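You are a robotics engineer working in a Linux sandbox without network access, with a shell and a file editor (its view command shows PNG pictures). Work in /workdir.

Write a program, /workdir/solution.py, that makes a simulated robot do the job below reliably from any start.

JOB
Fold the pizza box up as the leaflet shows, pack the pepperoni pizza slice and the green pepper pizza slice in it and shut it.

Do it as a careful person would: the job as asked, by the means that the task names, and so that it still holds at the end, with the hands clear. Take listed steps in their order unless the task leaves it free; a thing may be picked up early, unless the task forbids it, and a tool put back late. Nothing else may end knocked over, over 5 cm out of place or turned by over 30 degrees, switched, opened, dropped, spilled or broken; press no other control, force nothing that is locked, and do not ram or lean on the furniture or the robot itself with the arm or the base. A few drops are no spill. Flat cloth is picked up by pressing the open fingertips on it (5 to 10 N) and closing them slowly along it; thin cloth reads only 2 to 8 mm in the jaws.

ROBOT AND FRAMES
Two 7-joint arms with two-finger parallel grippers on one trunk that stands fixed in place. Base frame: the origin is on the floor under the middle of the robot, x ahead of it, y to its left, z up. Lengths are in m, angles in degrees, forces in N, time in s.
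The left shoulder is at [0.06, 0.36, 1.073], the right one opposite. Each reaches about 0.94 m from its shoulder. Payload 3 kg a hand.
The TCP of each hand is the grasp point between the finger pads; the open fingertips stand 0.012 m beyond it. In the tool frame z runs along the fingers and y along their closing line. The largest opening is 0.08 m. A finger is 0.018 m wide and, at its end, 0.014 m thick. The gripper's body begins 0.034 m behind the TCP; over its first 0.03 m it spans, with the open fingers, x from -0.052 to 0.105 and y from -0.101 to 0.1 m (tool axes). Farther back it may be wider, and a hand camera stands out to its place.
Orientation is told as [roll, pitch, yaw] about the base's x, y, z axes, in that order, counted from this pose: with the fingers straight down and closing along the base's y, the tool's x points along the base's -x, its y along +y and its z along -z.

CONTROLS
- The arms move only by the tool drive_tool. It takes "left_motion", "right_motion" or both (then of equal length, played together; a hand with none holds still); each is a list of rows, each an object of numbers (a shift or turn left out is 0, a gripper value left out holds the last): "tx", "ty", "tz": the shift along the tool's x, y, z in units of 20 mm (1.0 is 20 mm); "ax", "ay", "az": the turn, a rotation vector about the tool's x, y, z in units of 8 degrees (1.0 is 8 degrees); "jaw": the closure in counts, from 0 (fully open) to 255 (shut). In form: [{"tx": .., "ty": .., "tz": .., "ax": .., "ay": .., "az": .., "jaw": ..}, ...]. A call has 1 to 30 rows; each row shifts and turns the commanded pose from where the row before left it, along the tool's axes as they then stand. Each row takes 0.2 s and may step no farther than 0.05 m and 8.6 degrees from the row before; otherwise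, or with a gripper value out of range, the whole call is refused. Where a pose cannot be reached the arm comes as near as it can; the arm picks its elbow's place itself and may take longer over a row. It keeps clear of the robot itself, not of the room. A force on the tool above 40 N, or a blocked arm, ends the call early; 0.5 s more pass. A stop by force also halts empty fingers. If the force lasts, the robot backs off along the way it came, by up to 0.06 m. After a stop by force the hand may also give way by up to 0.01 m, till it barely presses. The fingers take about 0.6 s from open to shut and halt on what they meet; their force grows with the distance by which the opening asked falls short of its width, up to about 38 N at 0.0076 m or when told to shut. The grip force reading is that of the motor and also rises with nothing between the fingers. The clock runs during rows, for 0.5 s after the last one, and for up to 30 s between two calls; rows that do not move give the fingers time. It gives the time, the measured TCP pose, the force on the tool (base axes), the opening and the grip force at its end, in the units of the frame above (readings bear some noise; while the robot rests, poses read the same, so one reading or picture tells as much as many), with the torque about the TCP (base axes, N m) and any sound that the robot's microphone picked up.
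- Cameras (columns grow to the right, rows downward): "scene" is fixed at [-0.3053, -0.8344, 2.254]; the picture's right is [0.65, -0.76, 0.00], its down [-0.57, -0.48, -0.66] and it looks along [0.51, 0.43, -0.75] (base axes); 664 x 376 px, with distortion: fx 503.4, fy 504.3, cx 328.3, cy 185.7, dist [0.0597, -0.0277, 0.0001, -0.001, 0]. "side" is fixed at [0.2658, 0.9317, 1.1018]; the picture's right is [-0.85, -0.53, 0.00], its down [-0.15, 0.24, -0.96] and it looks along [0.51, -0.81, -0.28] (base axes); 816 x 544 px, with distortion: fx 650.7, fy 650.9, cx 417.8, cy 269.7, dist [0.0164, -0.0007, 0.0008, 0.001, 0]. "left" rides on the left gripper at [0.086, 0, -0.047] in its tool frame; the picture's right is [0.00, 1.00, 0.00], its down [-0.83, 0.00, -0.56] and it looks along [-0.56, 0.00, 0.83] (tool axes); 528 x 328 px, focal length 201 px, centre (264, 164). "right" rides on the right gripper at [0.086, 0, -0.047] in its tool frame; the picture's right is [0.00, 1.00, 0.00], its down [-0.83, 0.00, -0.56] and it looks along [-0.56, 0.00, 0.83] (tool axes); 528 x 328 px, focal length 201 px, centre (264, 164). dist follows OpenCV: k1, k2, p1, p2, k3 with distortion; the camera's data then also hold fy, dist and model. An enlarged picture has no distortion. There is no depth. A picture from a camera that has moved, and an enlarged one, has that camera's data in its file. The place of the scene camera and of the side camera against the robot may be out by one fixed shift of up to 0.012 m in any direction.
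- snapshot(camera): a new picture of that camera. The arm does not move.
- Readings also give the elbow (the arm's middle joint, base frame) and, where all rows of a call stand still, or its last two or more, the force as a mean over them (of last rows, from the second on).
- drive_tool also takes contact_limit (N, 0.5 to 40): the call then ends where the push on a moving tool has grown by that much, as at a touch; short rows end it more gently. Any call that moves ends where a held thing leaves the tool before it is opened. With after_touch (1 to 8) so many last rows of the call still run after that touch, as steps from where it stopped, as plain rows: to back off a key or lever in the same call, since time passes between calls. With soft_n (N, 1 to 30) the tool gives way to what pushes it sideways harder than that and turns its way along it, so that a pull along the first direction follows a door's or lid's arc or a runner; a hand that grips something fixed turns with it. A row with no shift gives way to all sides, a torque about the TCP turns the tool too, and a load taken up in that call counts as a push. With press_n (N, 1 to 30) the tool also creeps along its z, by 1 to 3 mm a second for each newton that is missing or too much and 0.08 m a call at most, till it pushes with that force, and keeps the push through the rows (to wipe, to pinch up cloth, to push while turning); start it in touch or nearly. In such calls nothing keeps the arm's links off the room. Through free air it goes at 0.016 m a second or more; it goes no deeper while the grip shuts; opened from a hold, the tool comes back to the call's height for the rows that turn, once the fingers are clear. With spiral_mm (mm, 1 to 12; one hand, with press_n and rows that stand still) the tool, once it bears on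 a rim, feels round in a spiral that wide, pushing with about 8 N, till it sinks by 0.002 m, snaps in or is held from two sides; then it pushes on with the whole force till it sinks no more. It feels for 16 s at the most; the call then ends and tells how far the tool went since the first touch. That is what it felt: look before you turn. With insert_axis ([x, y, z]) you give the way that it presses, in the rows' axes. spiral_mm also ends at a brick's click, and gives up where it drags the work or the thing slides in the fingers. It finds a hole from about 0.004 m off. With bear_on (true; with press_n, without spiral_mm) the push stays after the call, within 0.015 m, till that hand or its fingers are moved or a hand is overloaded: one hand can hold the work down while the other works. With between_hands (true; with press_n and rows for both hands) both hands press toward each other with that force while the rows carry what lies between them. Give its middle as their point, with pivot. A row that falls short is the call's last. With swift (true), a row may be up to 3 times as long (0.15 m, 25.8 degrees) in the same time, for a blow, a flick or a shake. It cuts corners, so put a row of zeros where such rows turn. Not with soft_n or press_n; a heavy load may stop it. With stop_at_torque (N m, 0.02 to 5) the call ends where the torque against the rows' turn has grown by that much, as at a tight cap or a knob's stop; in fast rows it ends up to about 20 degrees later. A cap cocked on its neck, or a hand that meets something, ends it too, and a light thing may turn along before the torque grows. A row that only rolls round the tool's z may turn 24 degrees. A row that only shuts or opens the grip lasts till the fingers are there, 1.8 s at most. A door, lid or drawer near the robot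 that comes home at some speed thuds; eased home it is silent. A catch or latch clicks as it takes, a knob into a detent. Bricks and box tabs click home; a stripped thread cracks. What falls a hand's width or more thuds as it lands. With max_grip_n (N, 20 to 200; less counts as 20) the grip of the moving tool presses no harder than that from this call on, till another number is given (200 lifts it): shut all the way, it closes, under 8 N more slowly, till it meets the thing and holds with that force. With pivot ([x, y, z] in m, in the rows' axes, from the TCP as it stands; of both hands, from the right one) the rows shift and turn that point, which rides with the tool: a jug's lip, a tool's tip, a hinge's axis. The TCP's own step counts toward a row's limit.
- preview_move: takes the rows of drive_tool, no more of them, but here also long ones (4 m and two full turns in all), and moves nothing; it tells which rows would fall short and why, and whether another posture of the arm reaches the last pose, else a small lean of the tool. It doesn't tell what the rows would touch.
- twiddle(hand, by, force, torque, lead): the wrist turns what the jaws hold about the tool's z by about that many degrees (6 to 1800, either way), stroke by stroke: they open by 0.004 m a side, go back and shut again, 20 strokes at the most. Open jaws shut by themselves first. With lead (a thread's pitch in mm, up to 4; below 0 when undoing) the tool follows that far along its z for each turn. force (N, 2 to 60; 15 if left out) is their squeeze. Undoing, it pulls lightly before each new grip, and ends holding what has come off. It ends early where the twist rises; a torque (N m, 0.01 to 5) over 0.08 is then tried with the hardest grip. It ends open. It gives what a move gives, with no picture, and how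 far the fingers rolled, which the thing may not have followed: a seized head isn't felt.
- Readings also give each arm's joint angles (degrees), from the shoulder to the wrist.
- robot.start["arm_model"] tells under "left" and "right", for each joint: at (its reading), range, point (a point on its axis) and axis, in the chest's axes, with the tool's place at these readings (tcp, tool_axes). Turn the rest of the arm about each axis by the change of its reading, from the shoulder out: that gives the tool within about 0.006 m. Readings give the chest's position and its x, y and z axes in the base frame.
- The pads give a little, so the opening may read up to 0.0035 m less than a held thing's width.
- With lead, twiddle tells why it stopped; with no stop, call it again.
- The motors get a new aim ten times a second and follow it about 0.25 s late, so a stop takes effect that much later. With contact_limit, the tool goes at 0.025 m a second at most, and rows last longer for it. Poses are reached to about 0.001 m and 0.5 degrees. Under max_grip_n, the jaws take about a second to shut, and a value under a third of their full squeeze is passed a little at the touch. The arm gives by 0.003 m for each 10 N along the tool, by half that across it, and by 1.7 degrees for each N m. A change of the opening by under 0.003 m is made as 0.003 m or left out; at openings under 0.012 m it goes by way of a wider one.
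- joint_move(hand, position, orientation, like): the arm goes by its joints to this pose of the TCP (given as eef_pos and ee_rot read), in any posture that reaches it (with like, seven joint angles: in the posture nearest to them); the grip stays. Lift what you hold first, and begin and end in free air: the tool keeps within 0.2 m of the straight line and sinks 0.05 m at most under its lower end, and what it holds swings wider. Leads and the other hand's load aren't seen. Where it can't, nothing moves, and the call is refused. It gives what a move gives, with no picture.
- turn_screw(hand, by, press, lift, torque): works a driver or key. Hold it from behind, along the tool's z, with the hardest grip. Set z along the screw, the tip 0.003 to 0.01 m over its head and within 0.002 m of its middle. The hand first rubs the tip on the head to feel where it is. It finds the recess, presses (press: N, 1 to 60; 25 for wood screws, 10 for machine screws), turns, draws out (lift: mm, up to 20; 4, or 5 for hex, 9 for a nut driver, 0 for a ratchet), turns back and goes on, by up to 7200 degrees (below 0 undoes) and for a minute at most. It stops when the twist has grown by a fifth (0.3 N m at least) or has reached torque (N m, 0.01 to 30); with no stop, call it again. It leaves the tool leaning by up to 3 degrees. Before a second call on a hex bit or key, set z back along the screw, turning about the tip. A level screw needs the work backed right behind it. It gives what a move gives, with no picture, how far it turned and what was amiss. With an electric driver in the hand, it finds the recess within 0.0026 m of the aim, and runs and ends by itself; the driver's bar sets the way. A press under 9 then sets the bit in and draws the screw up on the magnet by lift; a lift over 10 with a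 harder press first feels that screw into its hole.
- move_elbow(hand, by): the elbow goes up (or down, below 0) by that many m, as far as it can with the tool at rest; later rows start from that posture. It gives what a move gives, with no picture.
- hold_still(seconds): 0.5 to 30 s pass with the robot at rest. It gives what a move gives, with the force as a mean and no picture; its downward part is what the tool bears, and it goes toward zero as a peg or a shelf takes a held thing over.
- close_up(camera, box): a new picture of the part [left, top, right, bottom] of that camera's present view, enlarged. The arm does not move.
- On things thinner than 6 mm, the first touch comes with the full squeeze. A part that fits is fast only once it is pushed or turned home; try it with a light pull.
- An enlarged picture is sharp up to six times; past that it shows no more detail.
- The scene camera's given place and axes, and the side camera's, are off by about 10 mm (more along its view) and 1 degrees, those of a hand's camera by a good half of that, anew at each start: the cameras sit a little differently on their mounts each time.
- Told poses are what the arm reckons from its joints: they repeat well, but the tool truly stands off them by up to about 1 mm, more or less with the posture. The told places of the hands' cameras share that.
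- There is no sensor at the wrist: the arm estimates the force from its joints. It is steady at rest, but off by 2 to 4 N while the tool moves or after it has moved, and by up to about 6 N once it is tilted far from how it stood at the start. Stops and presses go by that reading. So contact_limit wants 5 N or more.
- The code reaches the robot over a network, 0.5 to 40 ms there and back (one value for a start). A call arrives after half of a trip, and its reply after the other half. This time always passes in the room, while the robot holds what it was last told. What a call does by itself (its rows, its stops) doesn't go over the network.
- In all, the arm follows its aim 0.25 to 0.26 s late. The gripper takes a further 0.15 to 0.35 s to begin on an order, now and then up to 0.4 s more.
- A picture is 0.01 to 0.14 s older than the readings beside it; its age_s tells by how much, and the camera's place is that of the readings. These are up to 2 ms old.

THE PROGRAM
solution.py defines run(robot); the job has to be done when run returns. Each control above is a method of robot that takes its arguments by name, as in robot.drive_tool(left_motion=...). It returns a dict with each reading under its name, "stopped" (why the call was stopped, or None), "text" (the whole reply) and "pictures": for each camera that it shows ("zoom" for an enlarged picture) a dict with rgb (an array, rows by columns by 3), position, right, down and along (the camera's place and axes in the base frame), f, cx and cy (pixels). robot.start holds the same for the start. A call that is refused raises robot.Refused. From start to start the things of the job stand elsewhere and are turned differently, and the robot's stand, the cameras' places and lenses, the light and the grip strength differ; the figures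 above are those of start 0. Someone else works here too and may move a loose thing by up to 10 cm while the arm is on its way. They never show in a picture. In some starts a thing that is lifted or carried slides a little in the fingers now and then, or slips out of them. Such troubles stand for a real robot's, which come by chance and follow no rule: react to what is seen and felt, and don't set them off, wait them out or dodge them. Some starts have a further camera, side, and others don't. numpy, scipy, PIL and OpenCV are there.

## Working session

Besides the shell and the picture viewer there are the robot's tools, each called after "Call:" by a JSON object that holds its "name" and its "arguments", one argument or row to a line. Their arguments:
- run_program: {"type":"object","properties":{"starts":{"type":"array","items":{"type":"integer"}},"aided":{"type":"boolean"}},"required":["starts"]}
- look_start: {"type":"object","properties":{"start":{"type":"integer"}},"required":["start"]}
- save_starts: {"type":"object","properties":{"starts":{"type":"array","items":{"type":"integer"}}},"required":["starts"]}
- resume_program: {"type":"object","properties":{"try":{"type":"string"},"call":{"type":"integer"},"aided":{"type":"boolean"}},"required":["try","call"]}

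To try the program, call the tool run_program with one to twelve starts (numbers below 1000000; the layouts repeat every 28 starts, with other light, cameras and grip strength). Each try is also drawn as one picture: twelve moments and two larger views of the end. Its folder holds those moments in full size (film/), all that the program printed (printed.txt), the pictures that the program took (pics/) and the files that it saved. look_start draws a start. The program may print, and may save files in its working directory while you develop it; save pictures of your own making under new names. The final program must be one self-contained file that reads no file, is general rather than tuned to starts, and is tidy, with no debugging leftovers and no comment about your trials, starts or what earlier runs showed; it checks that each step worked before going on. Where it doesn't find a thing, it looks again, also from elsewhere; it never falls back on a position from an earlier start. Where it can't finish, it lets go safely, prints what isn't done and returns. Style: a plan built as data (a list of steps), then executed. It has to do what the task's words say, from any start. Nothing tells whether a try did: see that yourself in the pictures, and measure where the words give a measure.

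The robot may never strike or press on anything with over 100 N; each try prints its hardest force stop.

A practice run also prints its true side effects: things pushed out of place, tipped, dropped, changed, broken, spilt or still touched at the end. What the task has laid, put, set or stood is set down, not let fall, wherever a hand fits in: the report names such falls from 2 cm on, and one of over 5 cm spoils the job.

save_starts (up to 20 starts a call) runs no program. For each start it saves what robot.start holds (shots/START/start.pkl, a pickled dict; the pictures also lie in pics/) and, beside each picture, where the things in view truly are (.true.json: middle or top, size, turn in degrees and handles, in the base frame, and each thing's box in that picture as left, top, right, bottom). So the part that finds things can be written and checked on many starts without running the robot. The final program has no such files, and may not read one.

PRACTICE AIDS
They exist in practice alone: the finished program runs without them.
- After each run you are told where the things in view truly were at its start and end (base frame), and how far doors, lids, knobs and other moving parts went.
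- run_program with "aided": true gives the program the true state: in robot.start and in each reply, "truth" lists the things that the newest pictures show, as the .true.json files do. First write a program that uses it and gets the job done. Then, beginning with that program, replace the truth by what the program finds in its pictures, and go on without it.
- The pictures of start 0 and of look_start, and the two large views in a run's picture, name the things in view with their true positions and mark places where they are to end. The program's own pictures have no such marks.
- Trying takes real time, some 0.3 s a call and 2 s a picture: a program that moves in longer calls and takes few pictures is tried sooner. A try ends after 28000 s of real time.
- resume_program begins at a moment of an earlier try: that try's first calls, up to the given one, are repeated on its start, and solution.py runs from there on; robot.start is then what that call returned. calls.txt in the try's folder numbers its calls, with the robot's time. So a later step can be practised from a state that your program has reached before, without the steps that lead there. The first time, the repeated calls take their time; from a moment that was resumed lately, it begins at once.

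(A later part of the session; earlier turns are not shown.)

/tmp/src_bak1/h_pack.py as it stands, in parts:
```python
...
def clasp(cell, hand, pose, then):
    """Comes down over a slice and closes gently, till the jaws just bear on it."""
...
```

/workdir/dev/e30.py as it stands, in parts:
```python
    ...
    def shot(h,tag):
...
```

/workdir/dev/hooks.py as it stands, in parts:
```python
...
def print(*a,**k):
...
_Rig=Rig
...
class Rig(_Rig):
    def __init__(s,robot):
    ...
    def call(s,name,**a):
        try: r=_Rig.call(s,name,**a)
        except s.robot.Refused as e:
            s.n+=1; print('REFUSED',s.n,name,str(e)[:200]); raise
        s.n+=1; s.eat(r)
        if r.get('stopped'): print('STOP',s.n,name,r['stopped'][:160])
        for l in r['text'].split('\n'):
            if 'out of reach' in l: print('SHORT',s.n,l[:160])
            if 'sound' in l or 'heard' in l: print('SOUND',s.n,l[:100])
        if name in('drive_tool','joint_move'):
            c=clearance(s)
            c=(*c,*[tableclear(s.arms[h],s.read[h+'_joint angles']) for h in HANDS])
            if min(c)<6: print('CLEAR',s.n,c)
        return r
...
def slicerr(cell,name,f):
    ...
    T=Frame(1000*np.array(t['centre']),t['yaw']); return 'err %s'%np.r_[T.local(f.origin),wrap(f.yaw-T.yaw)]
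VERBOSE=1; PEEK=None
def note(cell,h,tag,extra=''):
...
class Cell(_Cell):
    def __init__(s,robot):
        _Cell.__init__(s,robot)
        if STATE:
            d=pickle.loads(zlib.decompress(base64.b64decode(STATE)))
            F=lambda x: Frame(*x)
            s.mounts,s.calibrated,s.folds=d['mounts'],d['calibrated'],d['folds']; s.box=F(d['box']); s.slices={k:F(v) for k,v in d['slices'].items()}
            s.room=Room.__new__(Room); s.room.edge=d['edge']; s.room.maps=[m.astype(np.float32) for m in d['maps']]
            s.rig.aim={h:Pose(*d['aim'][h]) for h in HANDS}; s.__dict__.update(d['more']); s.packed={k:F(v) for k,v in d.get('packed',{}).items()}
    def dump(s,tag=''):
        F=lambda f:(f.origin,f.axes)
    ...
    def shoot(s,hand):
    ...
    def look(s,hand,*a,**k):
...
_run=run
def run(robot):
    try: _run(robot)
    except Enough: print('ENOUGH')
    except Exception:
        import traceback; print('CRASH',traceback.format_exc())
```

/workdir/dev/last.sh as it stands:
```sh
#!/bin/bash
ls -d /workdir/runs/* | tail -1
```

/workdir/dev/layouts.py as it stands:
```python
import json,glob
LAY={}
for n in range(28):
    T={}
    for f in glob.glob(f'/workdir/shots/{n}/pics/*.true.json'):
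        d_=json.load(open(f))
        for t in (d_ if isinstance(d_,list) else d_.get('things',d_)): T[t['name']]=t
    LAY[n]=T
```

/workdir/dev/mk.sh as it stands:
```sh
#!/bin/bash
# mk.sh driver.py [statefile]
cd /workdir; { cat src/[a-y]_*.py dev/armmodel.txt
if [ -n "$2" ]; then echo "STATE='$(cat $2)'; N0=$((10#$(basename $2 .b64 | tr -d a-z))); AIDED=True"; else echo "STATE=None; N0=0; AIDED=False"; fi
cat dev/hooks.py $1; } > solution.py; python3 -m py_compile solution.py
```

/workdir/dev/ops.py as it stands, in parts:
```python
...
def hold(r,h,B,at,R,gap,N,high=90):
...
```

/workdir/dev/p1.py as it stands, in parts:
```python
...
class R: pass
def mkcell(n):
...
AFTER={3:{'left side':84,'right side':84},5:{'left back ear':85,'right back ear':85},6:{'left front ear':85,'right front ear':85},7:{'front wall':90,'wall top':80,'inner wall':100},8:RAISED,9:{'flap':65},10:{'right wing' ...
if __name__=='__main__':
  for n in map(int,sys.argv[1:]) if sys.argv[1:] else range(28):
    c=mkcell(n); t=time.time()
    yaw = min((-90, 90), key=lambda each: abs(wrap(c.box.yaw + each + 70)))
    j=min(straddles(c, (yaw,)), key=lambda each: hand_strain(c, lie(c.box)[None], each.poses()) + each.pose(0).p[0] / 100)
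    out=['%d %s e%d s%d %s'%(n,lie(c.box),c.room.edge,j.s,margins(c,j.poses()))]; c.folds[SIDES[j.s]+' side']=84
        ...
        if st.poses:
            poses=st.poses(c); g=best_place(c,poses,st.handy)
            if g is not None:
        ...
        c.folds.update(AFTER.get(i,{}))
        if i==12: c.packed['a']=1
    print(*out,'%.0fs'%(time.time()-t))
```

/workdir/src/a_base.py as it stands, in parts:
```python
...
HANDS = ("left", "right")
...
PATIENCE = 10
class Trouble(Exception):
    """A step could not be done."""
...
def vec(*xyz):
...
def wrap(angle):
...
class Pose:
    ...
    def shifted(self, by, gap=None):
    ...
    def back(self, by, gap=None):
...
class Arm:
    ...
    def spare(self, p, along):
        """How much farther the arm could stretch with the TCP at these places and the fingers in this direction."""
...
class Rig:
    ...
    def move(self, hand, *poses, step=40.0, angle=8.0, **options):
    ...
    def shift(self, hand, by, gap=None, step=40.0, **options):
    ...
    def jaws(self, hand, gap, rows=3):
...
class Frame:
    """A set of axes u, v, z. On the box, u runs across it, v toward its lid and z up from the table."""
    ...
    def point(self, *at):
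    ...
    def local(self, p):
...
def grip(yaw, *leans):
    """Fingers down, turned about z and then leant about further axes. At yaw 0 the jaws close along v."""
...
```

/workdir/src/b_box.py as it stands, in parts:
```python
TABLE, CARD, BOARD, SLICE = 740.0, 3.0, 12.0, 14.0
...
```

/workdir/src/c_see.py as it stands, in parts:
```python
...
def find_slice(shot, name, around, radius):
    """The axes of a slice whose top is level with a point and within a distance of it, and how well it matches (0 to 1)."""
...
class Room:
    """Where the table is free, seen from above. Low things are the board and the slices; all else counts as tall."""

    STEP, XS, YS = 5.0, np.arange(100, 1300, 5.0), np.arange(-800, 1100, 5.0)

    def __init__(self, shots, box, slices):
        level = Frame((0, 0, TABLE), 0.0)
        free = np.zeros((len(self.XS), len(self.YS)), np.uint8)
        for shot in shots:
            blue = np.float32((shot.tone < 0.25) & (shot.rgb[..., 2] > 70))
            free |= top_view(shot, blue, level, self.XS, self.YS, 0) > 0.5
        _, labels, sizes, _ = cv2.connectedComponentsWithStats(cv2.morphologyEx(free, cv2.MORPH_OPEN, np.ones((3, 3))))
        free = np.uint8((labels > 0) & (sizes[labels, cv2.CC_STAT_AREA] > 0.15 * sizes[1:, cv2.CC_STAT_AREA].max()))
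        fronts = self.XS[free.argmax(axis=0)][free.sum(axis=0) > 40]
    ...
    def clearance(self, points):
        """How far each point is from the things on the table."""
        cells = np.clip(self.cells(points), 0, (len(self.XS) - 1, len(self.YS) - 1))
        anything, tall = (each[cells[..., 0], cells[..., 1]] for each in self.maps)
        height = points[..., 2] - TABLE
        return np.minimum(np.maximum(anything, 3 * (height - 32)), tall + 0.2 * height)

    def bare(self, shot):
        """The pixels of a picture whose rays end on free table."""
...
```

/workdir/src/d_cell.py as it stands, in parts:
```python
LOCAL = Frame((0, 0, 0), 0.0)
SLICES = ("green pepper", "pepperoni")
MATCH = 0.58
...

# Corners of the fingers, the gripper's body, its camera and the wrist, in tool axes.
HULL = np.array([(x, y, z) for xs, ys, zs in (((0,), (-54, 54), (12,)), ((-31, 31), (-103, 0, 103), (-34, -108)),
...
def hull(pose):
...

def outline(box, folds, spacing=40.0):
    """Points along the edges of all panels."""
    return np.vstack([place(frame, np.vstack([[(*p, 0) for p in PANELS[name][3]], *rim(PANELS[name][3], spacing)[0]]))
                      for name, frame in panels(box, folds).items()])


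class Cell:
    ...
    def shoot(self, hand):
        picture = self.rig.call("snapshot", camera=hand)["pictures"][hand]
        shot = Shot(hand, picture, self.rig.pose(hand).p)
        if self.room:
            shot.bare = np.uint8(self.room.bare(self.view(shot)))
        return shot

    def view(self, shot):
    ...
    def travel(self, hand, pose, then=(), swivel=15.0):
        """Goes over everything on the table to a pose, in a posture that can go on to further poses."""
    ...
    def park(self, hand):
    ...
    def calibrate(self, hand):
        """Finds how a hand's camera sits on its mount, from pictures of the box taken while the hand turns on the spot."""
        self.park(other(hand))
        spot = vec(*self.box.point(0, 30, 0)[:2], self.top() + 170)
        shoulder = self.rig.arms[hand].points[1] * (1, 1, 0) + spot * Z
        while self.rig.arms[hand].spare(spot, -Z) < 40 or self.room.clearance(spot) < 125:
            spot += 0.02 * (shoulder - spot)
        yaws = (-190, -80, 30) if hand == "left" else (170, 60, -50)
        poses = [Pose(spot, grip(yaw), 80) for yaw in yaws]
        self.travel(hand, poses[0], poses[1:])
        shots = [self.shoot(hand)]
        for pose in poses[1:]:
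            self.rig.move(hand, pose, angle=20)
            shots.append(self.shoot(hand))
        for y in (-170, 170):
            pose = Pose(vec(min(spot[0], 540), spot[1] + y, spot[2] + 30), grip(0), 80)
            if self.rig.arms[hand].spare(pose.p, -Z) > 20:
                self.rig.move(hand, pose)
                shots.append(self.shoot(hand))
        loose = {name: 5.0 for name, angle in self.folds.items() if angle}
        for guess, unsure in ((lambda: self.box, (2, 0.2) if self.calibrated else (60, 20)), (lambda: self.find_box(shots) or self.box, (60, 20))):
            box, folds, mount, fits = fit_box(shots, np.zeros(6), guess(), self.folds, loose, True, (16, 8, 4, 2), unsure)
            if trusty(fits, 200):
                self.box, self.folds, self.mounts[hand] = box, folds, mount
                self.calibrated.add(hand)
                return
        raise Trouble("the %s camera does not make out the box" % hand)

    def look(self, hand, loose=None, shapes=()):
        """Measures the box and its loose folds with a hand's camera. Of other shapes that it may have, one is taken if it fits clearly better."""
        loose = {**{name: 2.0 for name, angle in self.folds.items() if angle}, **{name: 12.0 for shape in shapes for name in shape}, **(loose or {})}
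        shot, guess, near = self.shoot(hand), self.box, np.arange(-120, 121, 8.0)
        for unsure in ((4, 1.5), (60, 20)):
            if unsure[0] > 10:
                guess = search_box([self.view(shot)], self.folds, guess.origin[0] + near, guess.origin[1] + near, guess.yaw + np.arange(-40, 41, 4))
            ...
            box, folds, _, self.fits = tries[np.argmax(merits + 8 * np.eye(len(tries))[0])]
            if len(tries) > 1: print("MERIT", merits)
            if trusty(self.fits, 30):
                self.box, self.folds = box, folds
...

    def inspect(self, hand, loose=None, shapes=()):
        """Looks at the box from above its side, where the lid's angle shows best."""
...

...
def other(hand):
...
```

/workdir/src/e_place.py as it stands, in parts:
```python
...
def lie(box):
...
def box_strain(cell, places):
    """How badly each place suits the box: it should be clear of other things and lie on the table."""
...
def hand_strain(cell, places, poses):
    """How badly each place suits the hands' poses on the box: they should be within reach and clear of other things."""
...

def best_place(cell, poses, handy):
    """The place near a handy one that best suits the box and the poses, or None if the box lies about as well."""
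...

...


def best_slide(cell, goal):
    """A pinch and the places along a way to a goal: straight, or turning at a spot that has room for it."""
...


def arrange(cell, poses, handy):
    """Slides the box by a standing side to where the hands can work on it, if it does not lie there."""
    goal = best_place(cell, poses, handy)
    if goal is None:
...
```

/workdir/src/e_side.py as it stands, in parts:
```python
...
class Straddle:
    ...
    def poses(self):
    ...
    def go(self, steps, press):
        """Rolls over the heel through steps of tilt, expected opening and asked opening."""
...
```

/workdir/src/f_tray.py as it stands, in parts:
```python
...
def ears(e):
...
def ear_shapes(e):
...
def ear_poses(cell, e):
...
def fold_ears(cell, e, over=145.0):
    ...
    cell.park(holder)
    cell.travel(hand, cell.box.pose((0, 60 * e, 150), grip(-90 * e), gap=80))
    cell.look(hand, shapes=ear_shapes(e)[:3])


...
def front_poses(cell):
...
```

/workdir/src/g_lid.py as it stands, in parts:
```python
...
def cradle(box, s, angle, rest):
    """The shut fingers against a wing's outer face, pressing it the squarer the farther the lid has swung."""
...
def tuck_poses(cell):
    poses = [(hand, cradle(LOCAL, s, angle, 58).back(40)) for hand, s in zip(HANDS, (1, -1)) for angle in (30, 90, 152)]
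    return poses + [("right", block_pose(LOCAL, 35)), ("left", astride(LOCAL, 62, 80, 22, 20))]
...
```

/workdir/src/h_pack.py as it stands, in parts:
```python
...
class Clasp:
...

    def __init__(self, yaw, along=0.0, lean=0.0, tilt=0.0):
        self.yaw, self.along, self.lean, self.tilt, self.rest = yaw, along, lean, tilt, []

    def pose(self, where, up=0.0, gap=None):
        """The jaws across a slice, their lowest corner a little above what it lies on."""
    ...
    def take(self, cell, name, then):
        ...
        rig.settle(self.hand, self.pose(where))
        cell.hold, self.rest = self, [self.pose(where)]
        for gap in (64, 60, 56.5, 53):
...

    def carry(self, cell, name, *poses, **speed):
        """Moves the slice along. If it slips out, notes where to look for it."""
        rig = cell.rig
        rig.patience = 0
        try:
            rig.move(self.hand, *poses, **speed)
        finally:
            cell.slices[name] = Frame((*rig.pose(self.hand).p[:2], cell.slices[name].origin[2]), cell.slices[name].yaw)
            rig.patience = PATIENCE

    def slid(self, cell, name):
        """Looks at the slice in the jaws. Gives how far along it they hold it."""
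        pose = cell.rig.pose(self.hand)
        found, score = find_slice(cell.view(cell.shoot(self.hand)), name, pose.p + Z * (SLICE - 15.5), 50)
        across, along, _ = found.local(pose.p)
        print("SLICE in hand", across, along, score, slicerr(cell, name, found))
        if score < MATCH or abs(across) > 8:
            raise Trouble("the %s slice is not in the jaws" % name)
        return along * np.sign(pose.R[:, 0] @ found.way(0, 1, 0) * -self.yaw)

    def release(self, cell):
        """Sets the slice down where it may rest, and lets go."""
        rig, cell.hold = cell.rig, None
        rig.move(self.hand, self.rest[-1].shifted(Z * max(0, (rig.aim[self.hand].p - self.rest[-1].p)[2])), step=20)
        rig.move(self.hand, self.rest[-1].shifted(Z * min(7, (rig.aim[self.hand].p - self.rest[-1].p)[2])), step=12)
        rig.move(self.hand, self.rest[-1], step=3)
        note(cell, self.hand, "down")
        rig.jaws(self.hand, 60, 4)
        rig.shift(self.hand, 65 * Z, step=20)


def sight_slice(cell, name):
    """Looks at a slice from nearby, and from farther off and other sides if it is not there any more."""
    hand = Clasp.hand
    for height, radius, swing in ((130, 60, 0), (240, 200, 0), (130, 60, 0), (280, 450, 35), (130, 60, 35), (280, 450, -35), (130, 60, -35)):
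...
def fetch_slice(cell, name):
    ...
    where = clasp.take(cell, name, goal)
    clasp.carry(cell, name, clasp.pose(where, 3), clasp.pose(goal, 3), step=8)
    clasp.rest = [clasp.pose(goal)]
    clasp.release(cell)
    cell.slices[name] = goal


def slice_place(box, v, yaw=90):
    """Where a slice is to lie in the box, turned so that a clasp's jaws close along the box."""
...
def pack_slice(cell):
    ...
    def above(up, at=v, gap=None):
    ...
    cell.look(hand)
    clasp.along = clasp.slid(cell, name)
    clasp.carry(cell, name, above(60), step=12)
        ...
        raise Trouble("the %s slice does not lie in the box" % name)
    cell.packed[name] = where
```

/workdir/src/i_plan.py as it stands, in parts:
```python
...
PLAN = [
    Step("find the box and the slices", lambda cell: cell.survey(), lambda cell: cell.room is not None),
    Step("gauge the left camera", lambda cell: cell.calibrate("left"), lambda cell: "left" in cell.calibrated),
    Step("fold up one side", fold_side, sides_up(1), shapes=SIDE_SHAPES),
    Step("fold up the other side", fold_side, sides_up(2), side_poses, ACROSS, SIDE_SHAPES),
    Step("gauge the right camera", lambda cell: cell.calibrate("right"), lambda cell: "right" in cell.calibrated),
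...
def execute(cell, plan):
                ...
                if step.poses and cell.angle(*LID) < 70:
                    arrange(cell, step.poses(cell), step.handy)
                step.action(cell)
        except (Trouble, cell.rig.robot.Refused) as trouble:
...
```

```bash
cd /workdir; cat > dev/p2.py <<'E'
import sys; sys.argv=sys.argv[:1]; __name__='x'
exec(open('/workdir/dev/p1.py').read())
c=mkcell(0); c.folds={k:v for d in AFTER.values() for k,v in d.items()}
B=Frame((640,120,740),80)
for nm,ps in (('tuck',tuck_poses(c)),('earsF',ear_poses(c,-1)),('earsB',ear_poses(c,1)),('front',front_poses(c))):
  print(nm)
  for h,p in ps:
    H=hull(p); k=H[:,2].argsort()[[0,2]]
    print(' ',h,p.p,'low',H[k[0]],H[k[1]],'ext',H.min(0),H.max(0),'spare %d'%c.rig.arms[h].spare(B.point(*p.p),B.axes@p.R[:,2]))
E
python3 dev/p2.py
```

```text
tuck
  left [156. 251. 107.] low [219. 298.  17.] [210. 327.  33.] ext [130. 153.  17.] [437. 376. 248.] spare 370
  left [150.  87. 187.] low [205.  49.  96.] [284. 102. 115.] ext [125.  -6.  96.] [432. 189. 315.] spare 200
  left [140. -36.  95.] low [340. -70.  18.] [196.  26.  19.] ext [ 115. -191.   18.] [422.  55. 200.] spare 21
  right [-156.  251.  107.] low [-219.  298.   17.] [-210.  327.   33.] ext [-437.  153.   17.] [-130.  376.  248.] spare 412
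  right [-150.   87.  187.] low [-205.   49.   96.] [-284.  102.  115.] ext [-432.   -6.   96.] [-125.  189.  315.] spare 309
  right [-140.  -36.   95.] low [-340.  -70.   18.] [-196.   26.   19.] ext [-422. -191.   18.] [-115.   55.  200.] spare 136
  right [ -0. 147.  36.] low [ 54. 141.  26.] [-17. 264.  28.] ext [-103.  120.   26.] [103. 326. 303.] spare 167
  left [  0. -55. 129.] low [  0.  -4. 110.] [-31.  51. 149.] ext [ -60. -153.  110.] [108.  62. 405.] spare 152
earsF
  left [  0. 117.  22.] low [  0. 163.  -7.] [-31. 225.  19.] ext [-108.   31.   -7.] [ 60. 265. 297.] spare 327
  right [-120. -126.   23.] low [-117. -174.   -4.] [-121.  -70.   27.] ext [-237. -262.   -4.] [-72. -37. 304.] spare 0
  right [-58. -80.  27.] low [ -55. -128.   -0.] [-59. -25.  31.] ext [-175. -216.   -0.] [-11.   8. 308.] spare 1
  right [ 120. -126.   23.] low [ 117. -174.   -4.] [121. -70.  27.] ext [  72. -262.   -4.] [237. -37. 304.] spare -185
  right [ 58. -80.  27.] low [  55. -128.   -0.] [ 59. -25.  31.] ext [  11. -216.   -0.] [175.   8. 308.] spare -109
earsB
  right [   0. -107.   22.] low [  -0. -153.   -7.] [  31. -215.   19.] ext [ -60. -255.   -7.] [108. -21. 297.] spare -79
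  left [-120.  126.   23.] low [-117.  174.   -4.] [-121.   70.   27.] ext [-237.   37.   -4.] [-72. 262. 304.] spare 276
  left [-58.  80.  27.] low [-55. 128.  -0.] [-59.  25.  31.] ext [-175.   -8.   -0.] [-11. 216. 308.] spare 266
  left [120. 126.  23.] low [117. 174.  -4.] [121.  70.  27.] ext [72. 37. -4.] [237. 262. 304.] spare 349
  left [58. 80. 27.] low [ 55. 128.  -0.] [59. 25. 31.] ext [11. -8. -0.] [175. 216. 308.] spare 304
front
  left [-92.  67.  38.] low [-38.  62.  27.] [-108.  185.   36.] ext [-194.   37.   27.] [ 12. 236. 308.] spare 266
  right [ -50. -249.   43.] low [ -50. -294.   12.] [ -19. -357.   36.] ext [-110. -406.   12.] [  58. -166.  316.] spare -168
  right [ -50. -205.   42.] low [ -50. -251.   10.] [ -19. -313.   35.] ext [-110. -362.   10.] [  58. -122.  315.] spare -131
  right [ -50. -103.   59.] low [ -50. -138.   17.] [ -81. -205.   23.] ext [-110. -316.   17.] [ 58. -42. 309.] spare -96
  right [-50. -88.  25.] low [-50. -34.  13.] [-81.  15.  59.] ext [-110. -191.   13.] [ 58.  15. 295.] spare 21
```

```bash
cd /workdir; python3 - <<'E'
def sub(f,a,b,n=1):
    s=open(f).read(); assert s.count(a)>=1,(f,a); open(f,'w').write(s.replace(a,b) if n==0 else s.replace(a,b,n))
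def cut(f,a,b,new):
    s=open(f).read(); i=s.index(a); j=s.index(b,i) if b else len(s); open(f,'w').write(s[:i]+new+s[j:])
cut('src/d_cell.py','# Corners of the fingers','def outline','''# Corners of the gripper's body, its camera and the wrist, in tool axes.
HULL = np.array([(x, y, z) for xs, ys, zs in (((-31, 31), (-103, 0, 103), (-34, -108)), ((108,), (-17, 17), (-48, -81)), ((-53,), (0,), (-43,)),
                                              ((-55, 55), (0,), (-200, -270)), ((0,), (-55, 55), (-200, -270)))
                 for x in xs for y in ys for z in zs], float)


def hull(pose):
    half = (80 if pose.gap is None else pose.gap) / 2 + 14
    return pose.p + np.vstack([(0, -half, 12), (0, half, 12), HULL]) @ pose.R.T


''')
sub('src/c_see.py','3 * (height - 32)','3 * (height - self.low)')
sub('src/c_see.py','''np.arange(-800, 1100, 5.0)
''','''np.arange(-800, 1100, 5.0)
    low = BOARD + SLICE + 4
''')
sub('src/h_pack.py','''    cell.packed[name] = where
''','''    cell.packed[name] = where
    if len(cell.packed) == len(SLICES):
        cell.room.low = BOARD
''')
sub('src/g_lid.py','''cradle(LOCAL, s, angle, 58).back(40)) for hand, s in zip(HANDS, (1, -1)) for angle in (30, 90, 152)]''','''cradle(LOCAL, s, angle, 58).back(off)) for hand, s in zip(HANDS, (1, -1)) for angle, off in ((30, 40), (90, 0), (152, 15))]''')
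cut('src/e_place.py','def best_place(','def best_slide','''def best_place(cell, poses, later, handy):
    """The place near a handy one that best suits the box, the poses and also later ones; None if the box lies about as well."""
    def cost(places):
        off = (places - handy) / (100, 100, 12)
        return box_strain(cell, places) + hand_strain(cell, places, poses) + (off ** 2).sum(axis=1)

    here = lie(cell.box)
    here[2] = handy[2] + wrap(here[2] - handy[2])
    best = vec(*handy)
    for step in (vec(30, 30, 7), vec(10, 10, 2.5)):
        places = best + step * (np.indices((13, 13, 9)).reshape(3, -1).T - (6, 6, 4))
        best = places[np.argmin(cost(places) + sum(np.minimum(hand_strain(cell, places, each), 4) for each in later))]
    return best if np.diff(cost(np.array([best, here])))[0] > 3.5 else None


''')
sub('src/e_place.py','def arrange(cell, poses, handy):','def arrange(cell, poses, later, handy):')
sub('src/e_place.py','goal = best_place(cell, poses, handy)','goal = best_place(cell, poses, later, handy)')
sub('src/i_plan.py','''                    arrange(cell, step.poses(cell), step.handy)
''','''                    arrange(cell, step.poses(cell), [each.poses(cell) for each in left[1:] if each.handy == step.handy], step.handy)
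''')
sub('dev/p1.py','best_place(c,poses,st.handy)','best_place(c,poses,[e.poses(c) for e in PLAN[i+1:] if e.handy==st.handy],st.handy)')
sub('dev/p1.py',"        if i==12: c.packed['a']=1\n","        if i==12: c.packed['a']=1\n        if i==13: c.room.low=12\n")
sub('dev/p1.py',"else range(28):","else [n for n in range(28) if n!=18]:")
sub('dev/hooks.py',"for k,v in d.get('packed',{}).items()}","for k,v in d.get('packed',{}).items()}\n            if len(s.packed)==2: s.room.low=BOARD")
sub('dev/hooks.py',"VERBOSE=1; PEEK=None","VERBOSE=0; PEEK=None")
E
python3 dev/p1.py; dev/mk.sh dev/full.py
```

```text
0 [ 713.  284. -180.] e475 s1 r108 h165 b10 e98 3>[640. 190.  -0.]l+1[690. 320.] c10/10 6>[610. 190.  -5.]l-1 c71/70 [7: r120 h14 b75 e29] 8>[640. 150.  20.]l-1 c175/108 10>[600. 160.  75.]l-1[630. 160.] c108/108 [10: r54 h90 b135 e6] [11: r134 h205 b135 e6] [12: r32 h133 b135 e6] [13: r32 h133 b135 e6] [14: r40 h24 b135 e6] 3s
1 [642.  87.  -3.] e410 s-1 r138 h170 b84 e87 [7: r158 h14 b84 e131] 8>[610. 100.  22.]l-1 c84/84 10>[630. 110.  80.]l-1 c175/140 2s
2 [731. 213.  -8.] e520 s-1 r77 h145 b50 e56 3>[650. 140. -10.]l-1 c50/50 [3: r75 h100 b112 e13] [5: r32 h61 b112 e13] [6: r38 h60 b112 e13] [7: r124 h26 b112 e13] 8>[670. 150.  18.]l-1 c125/125 10>[650.  70.  82.]l-1[690. 120.] c187/136 2s
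3 [700. 198.  -8.] e530 s-1 r105 h207 b143 e15 5>[650. 110.  -6.]l-1 c145/60 [5: r43 h66 b60 e13] [6: r31 h25 b60 e13] [7: r140 h80 b60 e13] 8>[680. 120.  18.]l-1 c160/160 10>[660.  50.  82.]l-1[690.  80.] c171/95 2s
4 [681. 253.  29.] e405 s-1 r168 h137 b42 e92 3>[550. 250.  -0.]l-1 c42/42 8>[620. 150.  20.]l-1 c160/55 10>[590. 140.  78.]l-1 c55/20 2s
5 [660. 252. -19.] e470 s-1 r143 h133 b15 e16 3>[600. 190.   2.]l-1 c15/15 6>[620. 210. -17.]l-1 c30/30 7>[590. 100.   0.]l-1 c55/24 10>[620. 120.  80.]l-1[630. 160.] c41/30 2s
6 [691. 119.  36.] e475 s-1 r143 h213 b73 e25 3>[620. 100.   2.]l-1 c73/68 10>[630. 110.  80.]l-1 c167/167 2s
7 [629. 203.  28.] e480 s-1 r212 h255 b124 e-33 3>[610. 120.   2.]l-1[690. 160.] c124/45 10>[630. 110.  80.]l-1[630. 120.] c164/137 2s
8 [691. 179.  -9.] e530 s-1 r110 h248 b170 e4 5>[650. 100.  -5.]l-1 c170/170 [5: r43 h130 b170 e14] [6: r33 h139 b170 e14] [7: r145 h24 b170 e14] 9>[670. 150.  20.]l-1 c235/230 10>[660.  50.  82.]l-1[690. 120.] c230/200 2s
9 [651. 179. -22.] e435 s-1 r138 h133 b15 e38 3>[560. 180.   0.]l-1 c15/15 10>[610. 140.  80.]l-1 c155/95 2s
10 [714.  93.   0.] e470 s-1 r75 h119 b25 e104 3>[600. 120.   2.]l-1 c25/25 10>[630. 110.  80.]l-1[630. 120.] c155/120 2s
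11 [692. 393.   8.] e530 s-1 r131 h255 b170 e7 3>[650.  90.  -5.]l-1 c170/81 [3: r66 h132 b81 e14] [5: r42 h106 b98 e14] [6: r36 h30 b98 e14] [7: r151 h116 b98 e14] 8>[680. 150.  18.]l-1 c131/129 10>[660.  50.  82.]l-1[690. 120.] c147/109 2s
12 [723. 166.  -1.] e475 s-1 r84 h133 b55 e106 3>[590. 170.   0.]l-1 c55/55 10>[630. 110.  80.]l-1[630. 120.] c169/90 2s
13 [649. 226.  24.] e430 s-1 r192 h163 b41 e41 3>[600. 140.   2.]l-1 c41/41 10>[630. 110.  80.]l-1 c165/117 2s
14 [616.  98.  17.] e470 s-1 r187 h250 b136 e-22 [3: r133 h134 b136 e13] [5: r121 h135 b136 e13] 6>[620. 100.   2.]l-1 c136/132 10>[630. 110.  80.]l-1 c200/175 2s
15 [615.  70. -13.] e475 s-1 r146 h157 b30 e-24 5>[600. 100.   2.]l-1 c30/30 10>[630. 110.  80.]l-1[630. 120.] c124/93 2s
16 [571. 301.  -8.] e420 s-1 r242 h144 b60 e-3 5>[530. 280.   0.]l-1 c60/55 8>[600. 170.  29.]l-1 c130/25 10>[560. 190.  78.]l-1[570. 200.] c25/25 2s
17 [635. 232.  22.] e410 s-1 r204 h183 b21 e49 5>[530. 170.   0.]l-1 c21/17 9>[620. 150.  20.]l-1 c138/55 10>[630. 110.  80.]l-1 c55/31 2s
19 [687. 230.  -5.] e530 s-1 r125 h187 b95 e8 5>[650. 150.   2.]l-1 c95/24 6>[680. 220. -24.]l-1[690. 200.] c24/24 [6: r29 h17 b70 e7] 7>[650. 150.   2.]l-1[690. 200.] c70/24 10>[650.  60.  84.]l-1[690. 120.] c125/25 [10: r33 h37 b25 e14] [11: r146 h130 b25 e14] [12: r50 h89 b25 e14] [13: r50 h89 b25 e14] [14: r55 h105 b30 e14] 2s
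20 [640. 282.   9.] e455 s-1 r189 h175 b76 e29 5>[580. 100.   0.]l-1[630. 240.] c76/26 10>[620. 120.  80.]l-1[600. 120.] c57/35 2s
21 [644. 249.   3.] e470 s-1 r177 h170 b100 e29 6>[620. 100.   2.]l-1 c114/109 10>[630. 110.  80.]l-1 c124/103 2s
22 [682. 236.   4.] e410 s-1 r139 h94 b15 e125 3>[550. 240.  -2.]l-1 c15/15 8>[620. 150.  20.]l-1 c122/45 10>[580. 160.  78.]l-1 c45/35 2s
23 [700. 110.  -7.] e470 s-1 r86 h133 b60 e77 3>[620. 100.   2.]l-1 c60/55 10>[630. 110.  80.]l-1 c160/135 2s
24 [616. 134.  -3.] e395 s-1 r177 h165 b25 e76 [5: r86 h10 b25 e120] 7>[680. 100.   9.]l-1[660. 160.] c25/21 10>[620. 130.  78.]l-1 c80/73 2s
25 [703. 151.   0.] e475 s-1 r101 h135 b10 e88 3>[600. 210.  -5.]l-1[630. 200.] c10/10 [7: r113 h14 b65 e19] 8>[640. 150.  20.]l-1 c165/90 10>[620. 120.  80.]l-1 c90/60 2s
26 [699. 178.  38.] e400 s-1 r150 h165 b20 e107 3>[610. 160.  -2.]l-1[660. 120.] c20/17 9>[620. 150.  20.]l-1 c82/64 10>[630. 110.  80.]l-1 c97/97 2s
27 [663. 161.   3.] e485 s-1 r144 h167 b32 e33 6>[620. 200. -10.]l-1 c32/32 8>[660. 150.  32.]l-1 c138/105 10>[620. 120.  80.]l-1 c105/94 2s
```

Call:
{"name": "run_program", "arguments": {
  "starts": [1],
  "aided": true
}}

```text
start 1: the program ran to its end; ended at 973 s after 487 calls; force stops 0; side effects: none; picture: runs/070_start1/film.png
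truly, at the start (base frame, m): pizza box middle [0.642, 0.087, 0.741], turned -3.0 degrees; pepperoni pizza slice middle [0.618, -0.292, 0.761], turned -115.0 degrees; pizza box inside top [0.642, 0.088, 0.743], turned -3.0 degrees; green pepper pizza slice middle [0.759, -0.367, 0.761], turned -120.0 degrees; pizza box left back ear middle [0.532, 0.212, 0.741], turned to 0.0 degrees (shut 90.0, open 0.0); pizza box back wall middle [0.648, 0.207, 0.741], turned to -0.0 degrees (shut 90.0, open 0.0); pizza box left side middle [0.526, 0.092, 0.741], turned to 0.0 degrees (shut 90.0, open 0.0); pizza box left lid wing middle [0.548, 0.331, 0.741], turned to 0.0 degrees (shut 90.0, open 0.0); pizza box lid middle [0.653, 0.323, 0.741], turned to 0.0 degrees (shut 90.0, open 0.0); pizza box right back ear middle [0.763, 0.201, 0.741], turned to 0.0 degrees (shut 90.0, open 0.0); pizza box right side middle [0.757, 0.081, 0.741], turned to 0.0 degrees (shut 90.0, open 0.0); pizza box left front ear middle [0.521, -0.03, 0.741], turned to -0.0 degrees (shut 90.0, open 0.0); serving board middle [0.688, -0.329, 0.746], turned -118.0 degrees; pizza box front wall middle [0.636, -0.034, 0.741], turned to -0.0 degrees (shut 90.0, open 0.0); pizza box wall top middle [0.635, -0.061, 0.741], turned to -0.0 degrees (shut 90.0, open 0.0); pizza box right lid wing middle [0.759, 0.321, 0.741], turned to 0.0 degrees (shut 90.0, open 0.0)
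truly, at the end (base frame, m): pizza box middle [0.628, 0.112, 0.741], turned 80.0 degrees; pepperoni pizza slice middle [0.617, -0.291, 0.761], turned -114.0 degrees; pizza box inside top [0.626, 0.112, 0.743], turned 80.0 degrees; green pepper pizza slice middle [0.758, -0.366, 0.761], turned -120.0 degrees; pizza box right lid wing middle [0.447, 0.241, 0.838], turned to 57.3 degrees (shut 90.0, open 0.0); pizza box lid flap middle [0.36, 0.158, 0.902], turned to 65.6 degrees (shut 90.0, open 0.0); pizza box lid middle [0.422, 0.147, 0.824], turned to 13.1 degrees (shut 90.0, open 0.0)
truly, parts that move: pizza box left back ear turns from 90 (shut) to 0 (open) degrees: 0 at the start, -13 to 139.9 on the way, 83.2 at the end; pizza box back wall turns from 90 (shut) to 0 (open) degrees: -0 at the start, -2.5 to 66.5 on the way, 27.6 at the end; pizza box left side turns from 90 (shut) to 0 (open) degrees: 0 at the start, 0 to 140.8 on the way, 89.4 at the end; pizza box left lid wing turns from 90 (shut) to 0 (open) degrees: 0 at the start, 0 to 99.1 on the way, 57.5 at the end; pizza box lid turns from 90 (shut) to 0 (open) degrees: 0 at the start, -1.7 to 34.7 on the way, 13.1 at the end; pizza box right back ear turns from 90 (shut) to 0 (open) degrees: 0 at the start, -11.4 to 142.8 on the way, 84.2 at the end; pizza box right side turns from 90 (shut) to 0 (open) degrees: 0 at the start, 0 to 140 on the way, 89.9 at the end; pizza box left front ear turns from 90 (shut) to 0 (open) degrees: -0 at the start, -13.1 to 148 on the way, 89.6 at the end
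```

```bash
cd /workdir; d=$(dev/last.sh); cut -c1-190 $d/log.txt
```

```text
STATE 8 gauge the left camera
CAL 19 left [ 1.2  1.5  7.5  0.2 -0.6 -0.2] err [0.9 0.2 0.3]
STATE 19 fold up one side
LOOK 21 l [643.  88.  -3.] moved 1.2 err [0.5 1.2 0.2] [123   0]  | 
MERIT [np.int64(121), np.int64(121)]
LOOK 42 l [649.  88.  -3.] moved 3.7 err [0.6 1.  0. ] [121   0] Lside=13 | Lside=14
MERIT [np.int64(115), np.int64(115)]
LOOK 65 l [652.  88.  -3.] moved 3.1 err [0.3 0.9 0.1] [115   0] Lside=38 | Lside=36
MERIT [np.int64(151), np.int64(32)]
LOOK 86 l [650.  90.  -4.] moved 5.5 err [-3.8  1.5 -0.8] [151   0] Lside=88 | Lside=84
STATE 86 fold up the other side
LOOK 88 l [654.  89.  -3.] moved 6.6 err [0.8 0.4 0.2] [96  0] Lside=85 | Lside=84
MERIT [np.int64(92), np.int64(92)]
LOOK 109 l [649.  89.  -3.] moved 3.3 err [ 0.5 -0.   0.1] [92  0] Lside=85 Rside=16 | Lside=83 Rside=17
MERIT [np.int64(90), np.int64(90)]
LOOK 132 l [645.  92.  -3.] moved 4.9 err [0.8 1.7 0.2] [90  0] Lside=87 Rside=39 | Lside=83 Rside=39
MERIT [np.int64(174), np.int64(-51)]
LOOK 153 l [642.  93.  -3.] moved 2.8 err [2.8 2.1 0.2] [176   1] Lside=84 Rside=86 | Lside=83 Rside=83
STATE 153 gauge the right camera
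CAL 162 right [ 0.9  0.1 -0.7 -0.1  0.3 -0.2] err [-1.3  2.3  0.4]
STATE 162 fold in the back ears
LOOK 165 r [637.  92.  -3.] moved 2.0 err [-2.8  1.2  0.4] [131   0] Lside=85 Rside=84 | Lside=83 Rside=83
LOOK 172 l [641.  93.  -3.] moved 5.1 err [ 1.2  1.9 -0.2] [185   0] Lside=83 Rside=84 | Lside=83 Rside=83
LOOK 178 l [639.  92.  -3.] moved 2.5 err [-0.1  1.6  0.3] [165   0] Lbear=86 Lside=82 Rside=83 | Lside=80 Rside=83
MERIT [np.int64(157), np.int64(67), np.int64(113), np.int64(114)]
LOOK 189 l [640.  91.  -3.] moved 2.1 err [0.6 0.2 0. ] [157   0] Lbear=100 Lside=80 Rbear=99 Rside=80 | Lbear=82 Lside=80 Rbear=84 Rside=80
STATE 189 fold in the front ears
LOOK 192 l [640.  91.  -3.] moved 0.5 err [ 0.7 -0.1  0.1] [125   0] Lbear=100 Lside=81 Rbear=100 Rside=81 | Lbear=82 Lside=80 Rbear=84 Rside=80
LOOK 199 r [637.  92.  -3.] moved 3.6 err [-2.5  1.3  0.1] [131   9] Lbear=100 Lside=81 Rbear=100 Rside=81 | Lbear=82 Lside=80 Rbear=84 Rside=80
LOOK 206 r [637.  92.  -3.] moved 1.2 err [-2.3  0.9  0.4] [124  10] Lbear=100 Lfear=86 Lside=81 Rbear=100 Rside=82 | Lbear=82 Lside=80 Rbear=84 Rside=80
MERIT [np.int64(188), np.int64(90), np.int64(139), np.int64(138)]
LOOK 217 r [637.  92.  -3.] moved 0.6 err [-1.7  0.9  0.4] [188   0] Lbear=100 Lfear=99 Lside=81 Rbear=100 Rfear=99 Rside=80 | Lbear=82 Lfear=88 Lside=80 Rbear=84 Rfear=86 Rside=80
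STATE 217 roll the front wall over the ears and lock it
LOOK 221 l [640.  89.  -3.] moved 4.1 err [ 1.7 -1.1  0.3] [79  2] Lbear=100 Lfear=95 Lside=79 Rbear=100 Rfear=97 Rside=78 | Lbear=82 Lfear=88 Lside=80 Rbear=84 Rfear=86 Rside=80
SOUND 237 heard: click, click
LOOK 243 r [639.  94.  -3.] moved 5.4 err [-2.6  1.   0.3] [88  1] fwall=89 innerwall=100 Lbear=99 Lfear=90 Lside=91 Rbear=100 Rfear=90 Rside=90 walltop=80 | fwall=90 innerwall=99 Lbear=82 L
STATE 243 raise the back wall and the lid
SLIDE [638.5  93.5  -2.6] -> [632.3 112.4   5. ] [626.2 131.2  12.5] [620. 150.  20.] left -1 -90
LOOK 248 l [642.  92.  -3.] moved 4.4 err [ 0.8 -0.6  0. ] [183   0]  | 
LOOK 259 l [622. 150.  20.] moved 2.4 err [ 1.2 -1.1 -0.1] [184   0]  | 
LOOK 264 r [618. 151.  20.] moved 5.0 err [-1.8  2.   0.2] [167   0]  | 
MERIT [np.int64(154), np.int64(154)]
LOOK 279 r [618. 151.  21.] moved 1.2 err [-1.7  2.2  0.5] [156   1] bwall=30 lid=9 | lid=14
STATE 279 bend the lid's flap
LOOK 283 r [618. 151.  21.] moved 0.2 err [-1.6  2.4  0.5] [153   1] bwall=29 lid=10 | lid=14
MERIT [np.int64(159), np.int64(159)]
LOOK 302 r [618. 152.  21.] moved 0.4 err [-1.1  1.8  0.4] [159   0] bwall=28 flap=66 lid=11 | bwall=27 flap=66
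STATE 302 bend the lid's right wing
SLIDE [617.7 151.7  20.6] -> [621.8 137.8  40.4] [625.9 123.9  60.2] [630. 110.  80.] left -1 -90
LOOK 308 l [620. 149.  20.] moved 3.9 err [-0.5 -1.8  0.2] [129   0] bwall=28 flap=66 lid=11 | bwall=27 lid=12
LOOK 319 l [630. 110.  80.] moved 0.5 err [-0.8 -1.1  0.1] [131   0] bwall=28 flap=66 lid=11 | bwall=26 lid=12
LOOK 325 r [627. 112.  80.] moved 3.9 err [0.7 2.2 0.3] [132   1] bwall=28 flap=66 lid=11 | bwall=26 lid=12
MERIT [np.int64(125), np.int64(125)]
LOOK 344 r [626. 112.  81.] moved 1.7 err [0.3 2.8 0.3] [127   1] bwall=28 flap=66 lid=11 Rwing=58 | bwall=25 lid=14
STATE 344 bend the lid's left wing
LOOK 350 l [630. 111.  80.] moved 4.3 err [ 0.6 -0.9 -0. ] [113   2] bwall=29 flap=66 lid=11 Rwing=59 | bwall=25 lid=14 Rwing=57
MERIT [np.int64(136), np.int64(136)]
LOOK 369 l [628. 111.  80.] moved 1.9 err [-0.2  0.1  0. ] [136   0] bwall=36 flap=66 Lwing=58 lid=10 Rwing=59 | bwall=28 lid=13 Rwing=57
STATE 369 pack one slice
SLICE pepperoni [ 618.4 -291.2  766. ] -114.00000000000001 0.7862959504127502 err [-0.9  0.   5.   1. ]
SLICE take [ 619.3 -291.6  766. ] -114.00000000000001 0.7400289177894592 err [-0.9  1.   5.   1. ]
LOST 389 right [60 17] bwall=28 Lwing=58 lid=13
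Could not pack one slice: the box is not where it was.
STATE 398 pack one slice
LOOK 400 l [632. 110.  80.] moved 4.3 err [-1.1 -4.1  0.2] [187  15] bwall=31 flap=66 Lwing=58 lid=7 Rwing=59 | bwall=28 Lwing=58 lid=13 flap=66 Rwing=57
SLICE green pepper [ 759.6 -366.5  766. ] -120.00000000000001 0.7229341268539429 err [-0.7  0.2  5.  -0. ]
SLICE take [ 760.4 -367.   766. ] -120.00000000000001 0.6886070966720581 err [-0.7  1.2  5.  -0. ]
LOST 418 right [63 14] bwall=28 Lwing=58 lid=13
Could not pack one slice: the box is not where it was.
STATE 427 pack one slice
LOOK 429 l [631. 110.  81.] moved 1.1 err [-1.3 -3.   0.2] [191  10] bwall=29 flap=66 Lwing=58 lid=5 Rwing=61 | bwall=28 lid=13 flap=66 Rwing=57
SLICE pepperoni [653.8 125.4 754. ] -13.500000000000034 0.33491620421409607 err [-395.4 -135.7   -7.   100.5]
SLICE pepperoni [675.3 304.7 766. ] -70.50000000000001 0.3724230229854584 err [-568.  -189.     5.    43.5]
SLICE pepperoni [635.4 128.4 754. ] -54.00000000000003 0.328061044216156 err [-390.7 -153.8   -7.    60. ]
SLICE pepperoni [984.6 355.8 766. ] 59.99999999999999 0.40030181407928467 err [-740.4   72.8    5.   174. ]
SLICE pepperoni [647.6 124.  754. ] -22.500000000000004 0.32979464530944824 err [-391.6 -140.8   -7.    91.5]
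SLICE pepperoni [ 607.7 -255.1  754. ] 59.99999999999999 0.4617822766304016 err [-29.1 -23.1  -7.  174. ]
SLICE pepperoni [629.4 129.7 754. ] -56.99999999999999 0.33517149090766907 err [-389.4 -159.8   -7.    57. ]
Could not pack one slice: the pepperoni slice is not to be seen.
STATE 456 pack one slice
LOOK 458 l [629. 111.  80.] moved 2.4 err [-0.9 -1.3  0. ] [195  10] bwall=29 flap=66 Lwing=58 lid=6 Rwing=59 | bwall=28 Lwing=58 lid=13 flap=66 Rwing=57
SLICE pepperoni [626.8 124.1 766. ] -55.500000000000014 0.32806694507598877 err [-383.2 -159.8    5.    58.5]
SLICE pepperoni [676.3 305.1 766. ] -72.00000000000001 0.3723718822002411 err [-568.6 -188.3    5.    42. ]
SLICE pepperoni [634.  128.7 754. ] -54.00000000000003 0.32893991470336914 err [-390.3 -155.1   -7.    60. ]
SLICE pepperoni [983.5 355.9 766. ] 58.5 0.4245086908340454 err [-740.    71.8    5.   172.5]
SLICE pepperoni [653.3 123.  754. ] -13.500000000000034 0.3304767608642578 err [-392.9 -135.2   -7.   100.5]
SLICE pepperoni [ 607.7 -255.1  754. ] 59.99999999999999 0.4591648280620575 err [-29.1 -23.1  -7.  174. ]
SLICE pepperoni [629.7 130.4 754. ] -55.500000000000014 0.3349316418170929 err [-390.1 -159.8   -7.    58.5]
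Could not pack one slice: the pepperoni slice is not to be seen.
Not done: pack one slice; pack the other slice; swing the lid over with its wings inside; shut the lid with its flap inside.
```

```bash
cd /workdir; python3 - <<'E'
def sub(f,a,b,n=1):
    s=open(f).read(); assert s.count(a)>=1,(f,a); open(f,'w').write(s.replace(a,b) if n==0 else s.replace(a,b,n))
sub('src/d_cell.py','''            shot.bare = np.uint8(self.room.bare(self.view(shot)))
''','''            shot.bare = np.uint8(self.room.bare(self.view(shot)) & (self.hold is None or self.hold.hand != hand))
''')
sub('src/d_cell.py','''        self.park(other(hand))
        spot =''','''        if self.calibrated:
            self.overlook(other(hand), 1)
        self.park(other(hand))
        spot =''')
sub('src/d_cell.py','''    def inspect(self''','''    def overlook(self, hand, e, loose=None, shapes=()):
        """Looks down on the box from over its front (e = -1) or back (e = 1) end, where its place shows best."""
        self.travel(hand, self.box.pose((0, 60 * e, 150), grip(-90 * e), gap=80))
        self.look(hand, loose, shapes)

    def inspect(self''')
sub('src/f_tray.py','''    cell.travel(hand, cell.box.pose((0, 60 * e, 150), grip(-90 * e), gap=80))
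    cell.look(hand, shapes=ear_shapes(e)[:3])
''','''    cell.overlook(hand, e, dict.fromkeys(ears(e), 2.0), ear_shapes(e)[:3])
''')
sub('src/h_pack.py','''        rig = cell.rig
        rig.patience = 0
        try:
            rig.move(self.hand, *poses, **speed)
        finally:
            cell.slices[name] = Frame((*rig.pose(self.hand).p[:2], cell.slices[name].origin[2]), cell.slices[name].yaw)
            rig.patience = PATIENCE
''','''        cell.rig.patience = 0
        try:
            cell.rig.move(self.hand, *poses, **speed)
        except Stopped as stop:
            if "held thing" in str(stop):
                self.lose(cell)
            raise
        finally:
            cell.rig.patience = PATIENCE

    def lose(self, cell):
        where = cell.slices[self.name]
        cell.hold, cell.slices[self.name] = None, Frame((*cell.rig.pose(self.hand).p[:2], where.origin[2]), where.yaw)
''')
s=open('src/h_pack.py').read()
s=s.replace('def __init__(self, yaw, along=0.0, lean=0.0, tilt=0.0):\n        self.yaw, self.along, self.lean, self.tilt, self.rest = yaw, along, lean, tilt, []','def __init__(self, yaw, along=0.0, lean=0.0, tilt=0.0):\n        self.yaw, self.along, self.lean, self.tilt = yaw, along, lean, tilt\n        self.name, self.rest = None, None')
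s=s.replace('cell.hold, self.rest = self, [self.pose(where)]','cell.hold, self.name, self.rest = self, name, where')
s=s.replace('def carry(self, cell, name, *poses','def carry(self, cell, *poses').replace('clasp.carry(cell, name, ','clasp.carry(cell, ')
s=s.replace('def slid(self, cell, name):','def slid(self, cell):').replace('clasp.slid(cell, name)','clasp.slid(cell)')
a=s.index('        pose = cell.rig.pose(self.hand)\n        found'); b=s.index('def sight_slice')
s=s[:a]+'''        pose = cell.rig.pose(self.hand)
        found, score = find_slice(cell.view(cell.shoot(self.hand)), self.name, pose.p + Z * (SLICE - 15.5), 50)
        across, along, _ = Frame(found.origin, pose.R @ grip(self.yaw).T).local(pose.p)
        print("SLICE in hand %.1f %.1f %.2f" % (across, along, score), slicerr(cell, self.name, found))
        if score < MATCH or abs(across) > 8:
            self.lose(cell)
            raise Trouble("the %s slice is not in the jaws" % self.name)
        return along

    def release(self, cell):
        """Sets the slice down where it may rest, and lets go."""
        rig, low = cell.rig, self.pose(self.rest)
        height = max(0, rig.aim[self.hand].p[2] - low.p[2])
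        self.carry(cell, low.shifted(Z * height), low.shifted(Z * min(height, 7)), step=12, angle=6)
        self.carry(cell, low, step=3)
        cell.hold, cell.slices[self.name] = None, self.rest
        note(cell, self.hand, "down")
        rig.jaws(self.hand, 60, 4)
        rig.shift(self.hand, 65 * Z, step=20)


'''+s[b:]
s=s.replace('''    clasp.rest = [clasp.pose(goal)]
    clasp.release(cell)
    cell.slices[name] = goal
''','''    clasp.rest = goal
    clasp.release(cell)
''').replace('''    clasp.carry(cell, above(60), step=12)
    clasp.rest = [above(0)]
''','''    clasp.rest = slice_place(cell.box, v, clasp.yaw)
''')
open('src/h_pack.py','w').write(s)
sub('src/d_cell.py','print("MERIT", merits)','print("MERIT", np.array(merits))')
sub('dev/hooks.py','''        try: r=_Rig.call(s,name,**a)
''','''        t=time.time()
        try: r=_Rig.call(s,name,**a); TIMES[name]+=time.time()-t; TIMES['n'+name]+=1
''')
sub('dev/hooks.py','HIDE=[]\n','HIDE=[]; TIMES=Counter()\n')
sub('dev/hooks.py','''    try: _run(robot)
''','''    t=time.time()
    try: _run(robot); print('TIMES',round(time.time()-t),round(time.process_time()),{k:round(v) for k,v in TIMES.items()})
''')
E
dev/mk.sh dev/full.py; head -c 1500 runs/070_start1/calls.txt
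```

```text
1 3.6 s joint_move
2 6.5 s joint_move
3 6.5 s snapshot
4 6.5 s snapshot
5 21.3 s joint_move
6 25.2 s joint_move
7 25.2 s snapshot
8 25.3 s snapshot
9 38.2 s joint_move
10 43.5 s joint_move
11 43.5 s snapshot
12 45.2 s drive_tool
13 45.2 s snapshot
14 47.0 s drive_tool
15 47.0 s snapshot
16 48.7 s drive_tool
17 48.8 s snapshot
18 51.1 s drive_tool
19 51.1 s snapshot
20 55.6 s joint_move
21 55.6 s snapshot
22 57.5 s drive_tool
23 59.6 s drive_tool
24 60.7 s drive_tool
25 61.4 s drive_tool
26 62.9 s drive_tool
27 65.5 s drive_tool
28 66.2 s drive_tool
29 67.5 s drive_tool
30 68.6 s drive_tool
31 69.7 s drive_tool
32 70.9 s drive_tool
33 72.0 s drive_tool
34 73.1 s drive_tool
35 74.2 s drive_tool
36 75.8 s drive_tool
37 77.0 s drive_tool
38 84.5 s hold_still
39 86.2 s drive_tool
40 87.7 s drive_tool
41 89.4 s drive_tool
42 89.4 s snapshot
43 91.6 s drive_tool
44 93.7 s drive_tool
45 94.9 s drive_tool
46 95.6 s drive_tool
47 98.1 s drive_tool
48 98.8 s drive_tool
49 100.7 s drive_tool
50 101.8 s drive_tool
51 102.9 s drive_tool
52 104.0 s drive_tool
53 105.1 s drive_tool
54 106.3 s drive_tool
55 107.4 s drive_tool
56 108.5 s drive_tool
57 109.6 s drive_tool
58 110.8 s drive_tool
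59 111.9 s drive_tool
60 113.0 s drive_tool
61 120.5 s hold_still
62 122.2 s drive_tool
63 123.8 s drive_tool
64 125.5 s drive_tool
65 125.5 s snapshot
66 127.5 s drive_tool
67 129.7 s drive_tool
68 130.8 s drive_tool
69 131.7 s drive_tool
70 134.0 s drive_tool
71 134.8 s drive_tool
72 136.5 s drive_tool
7
```

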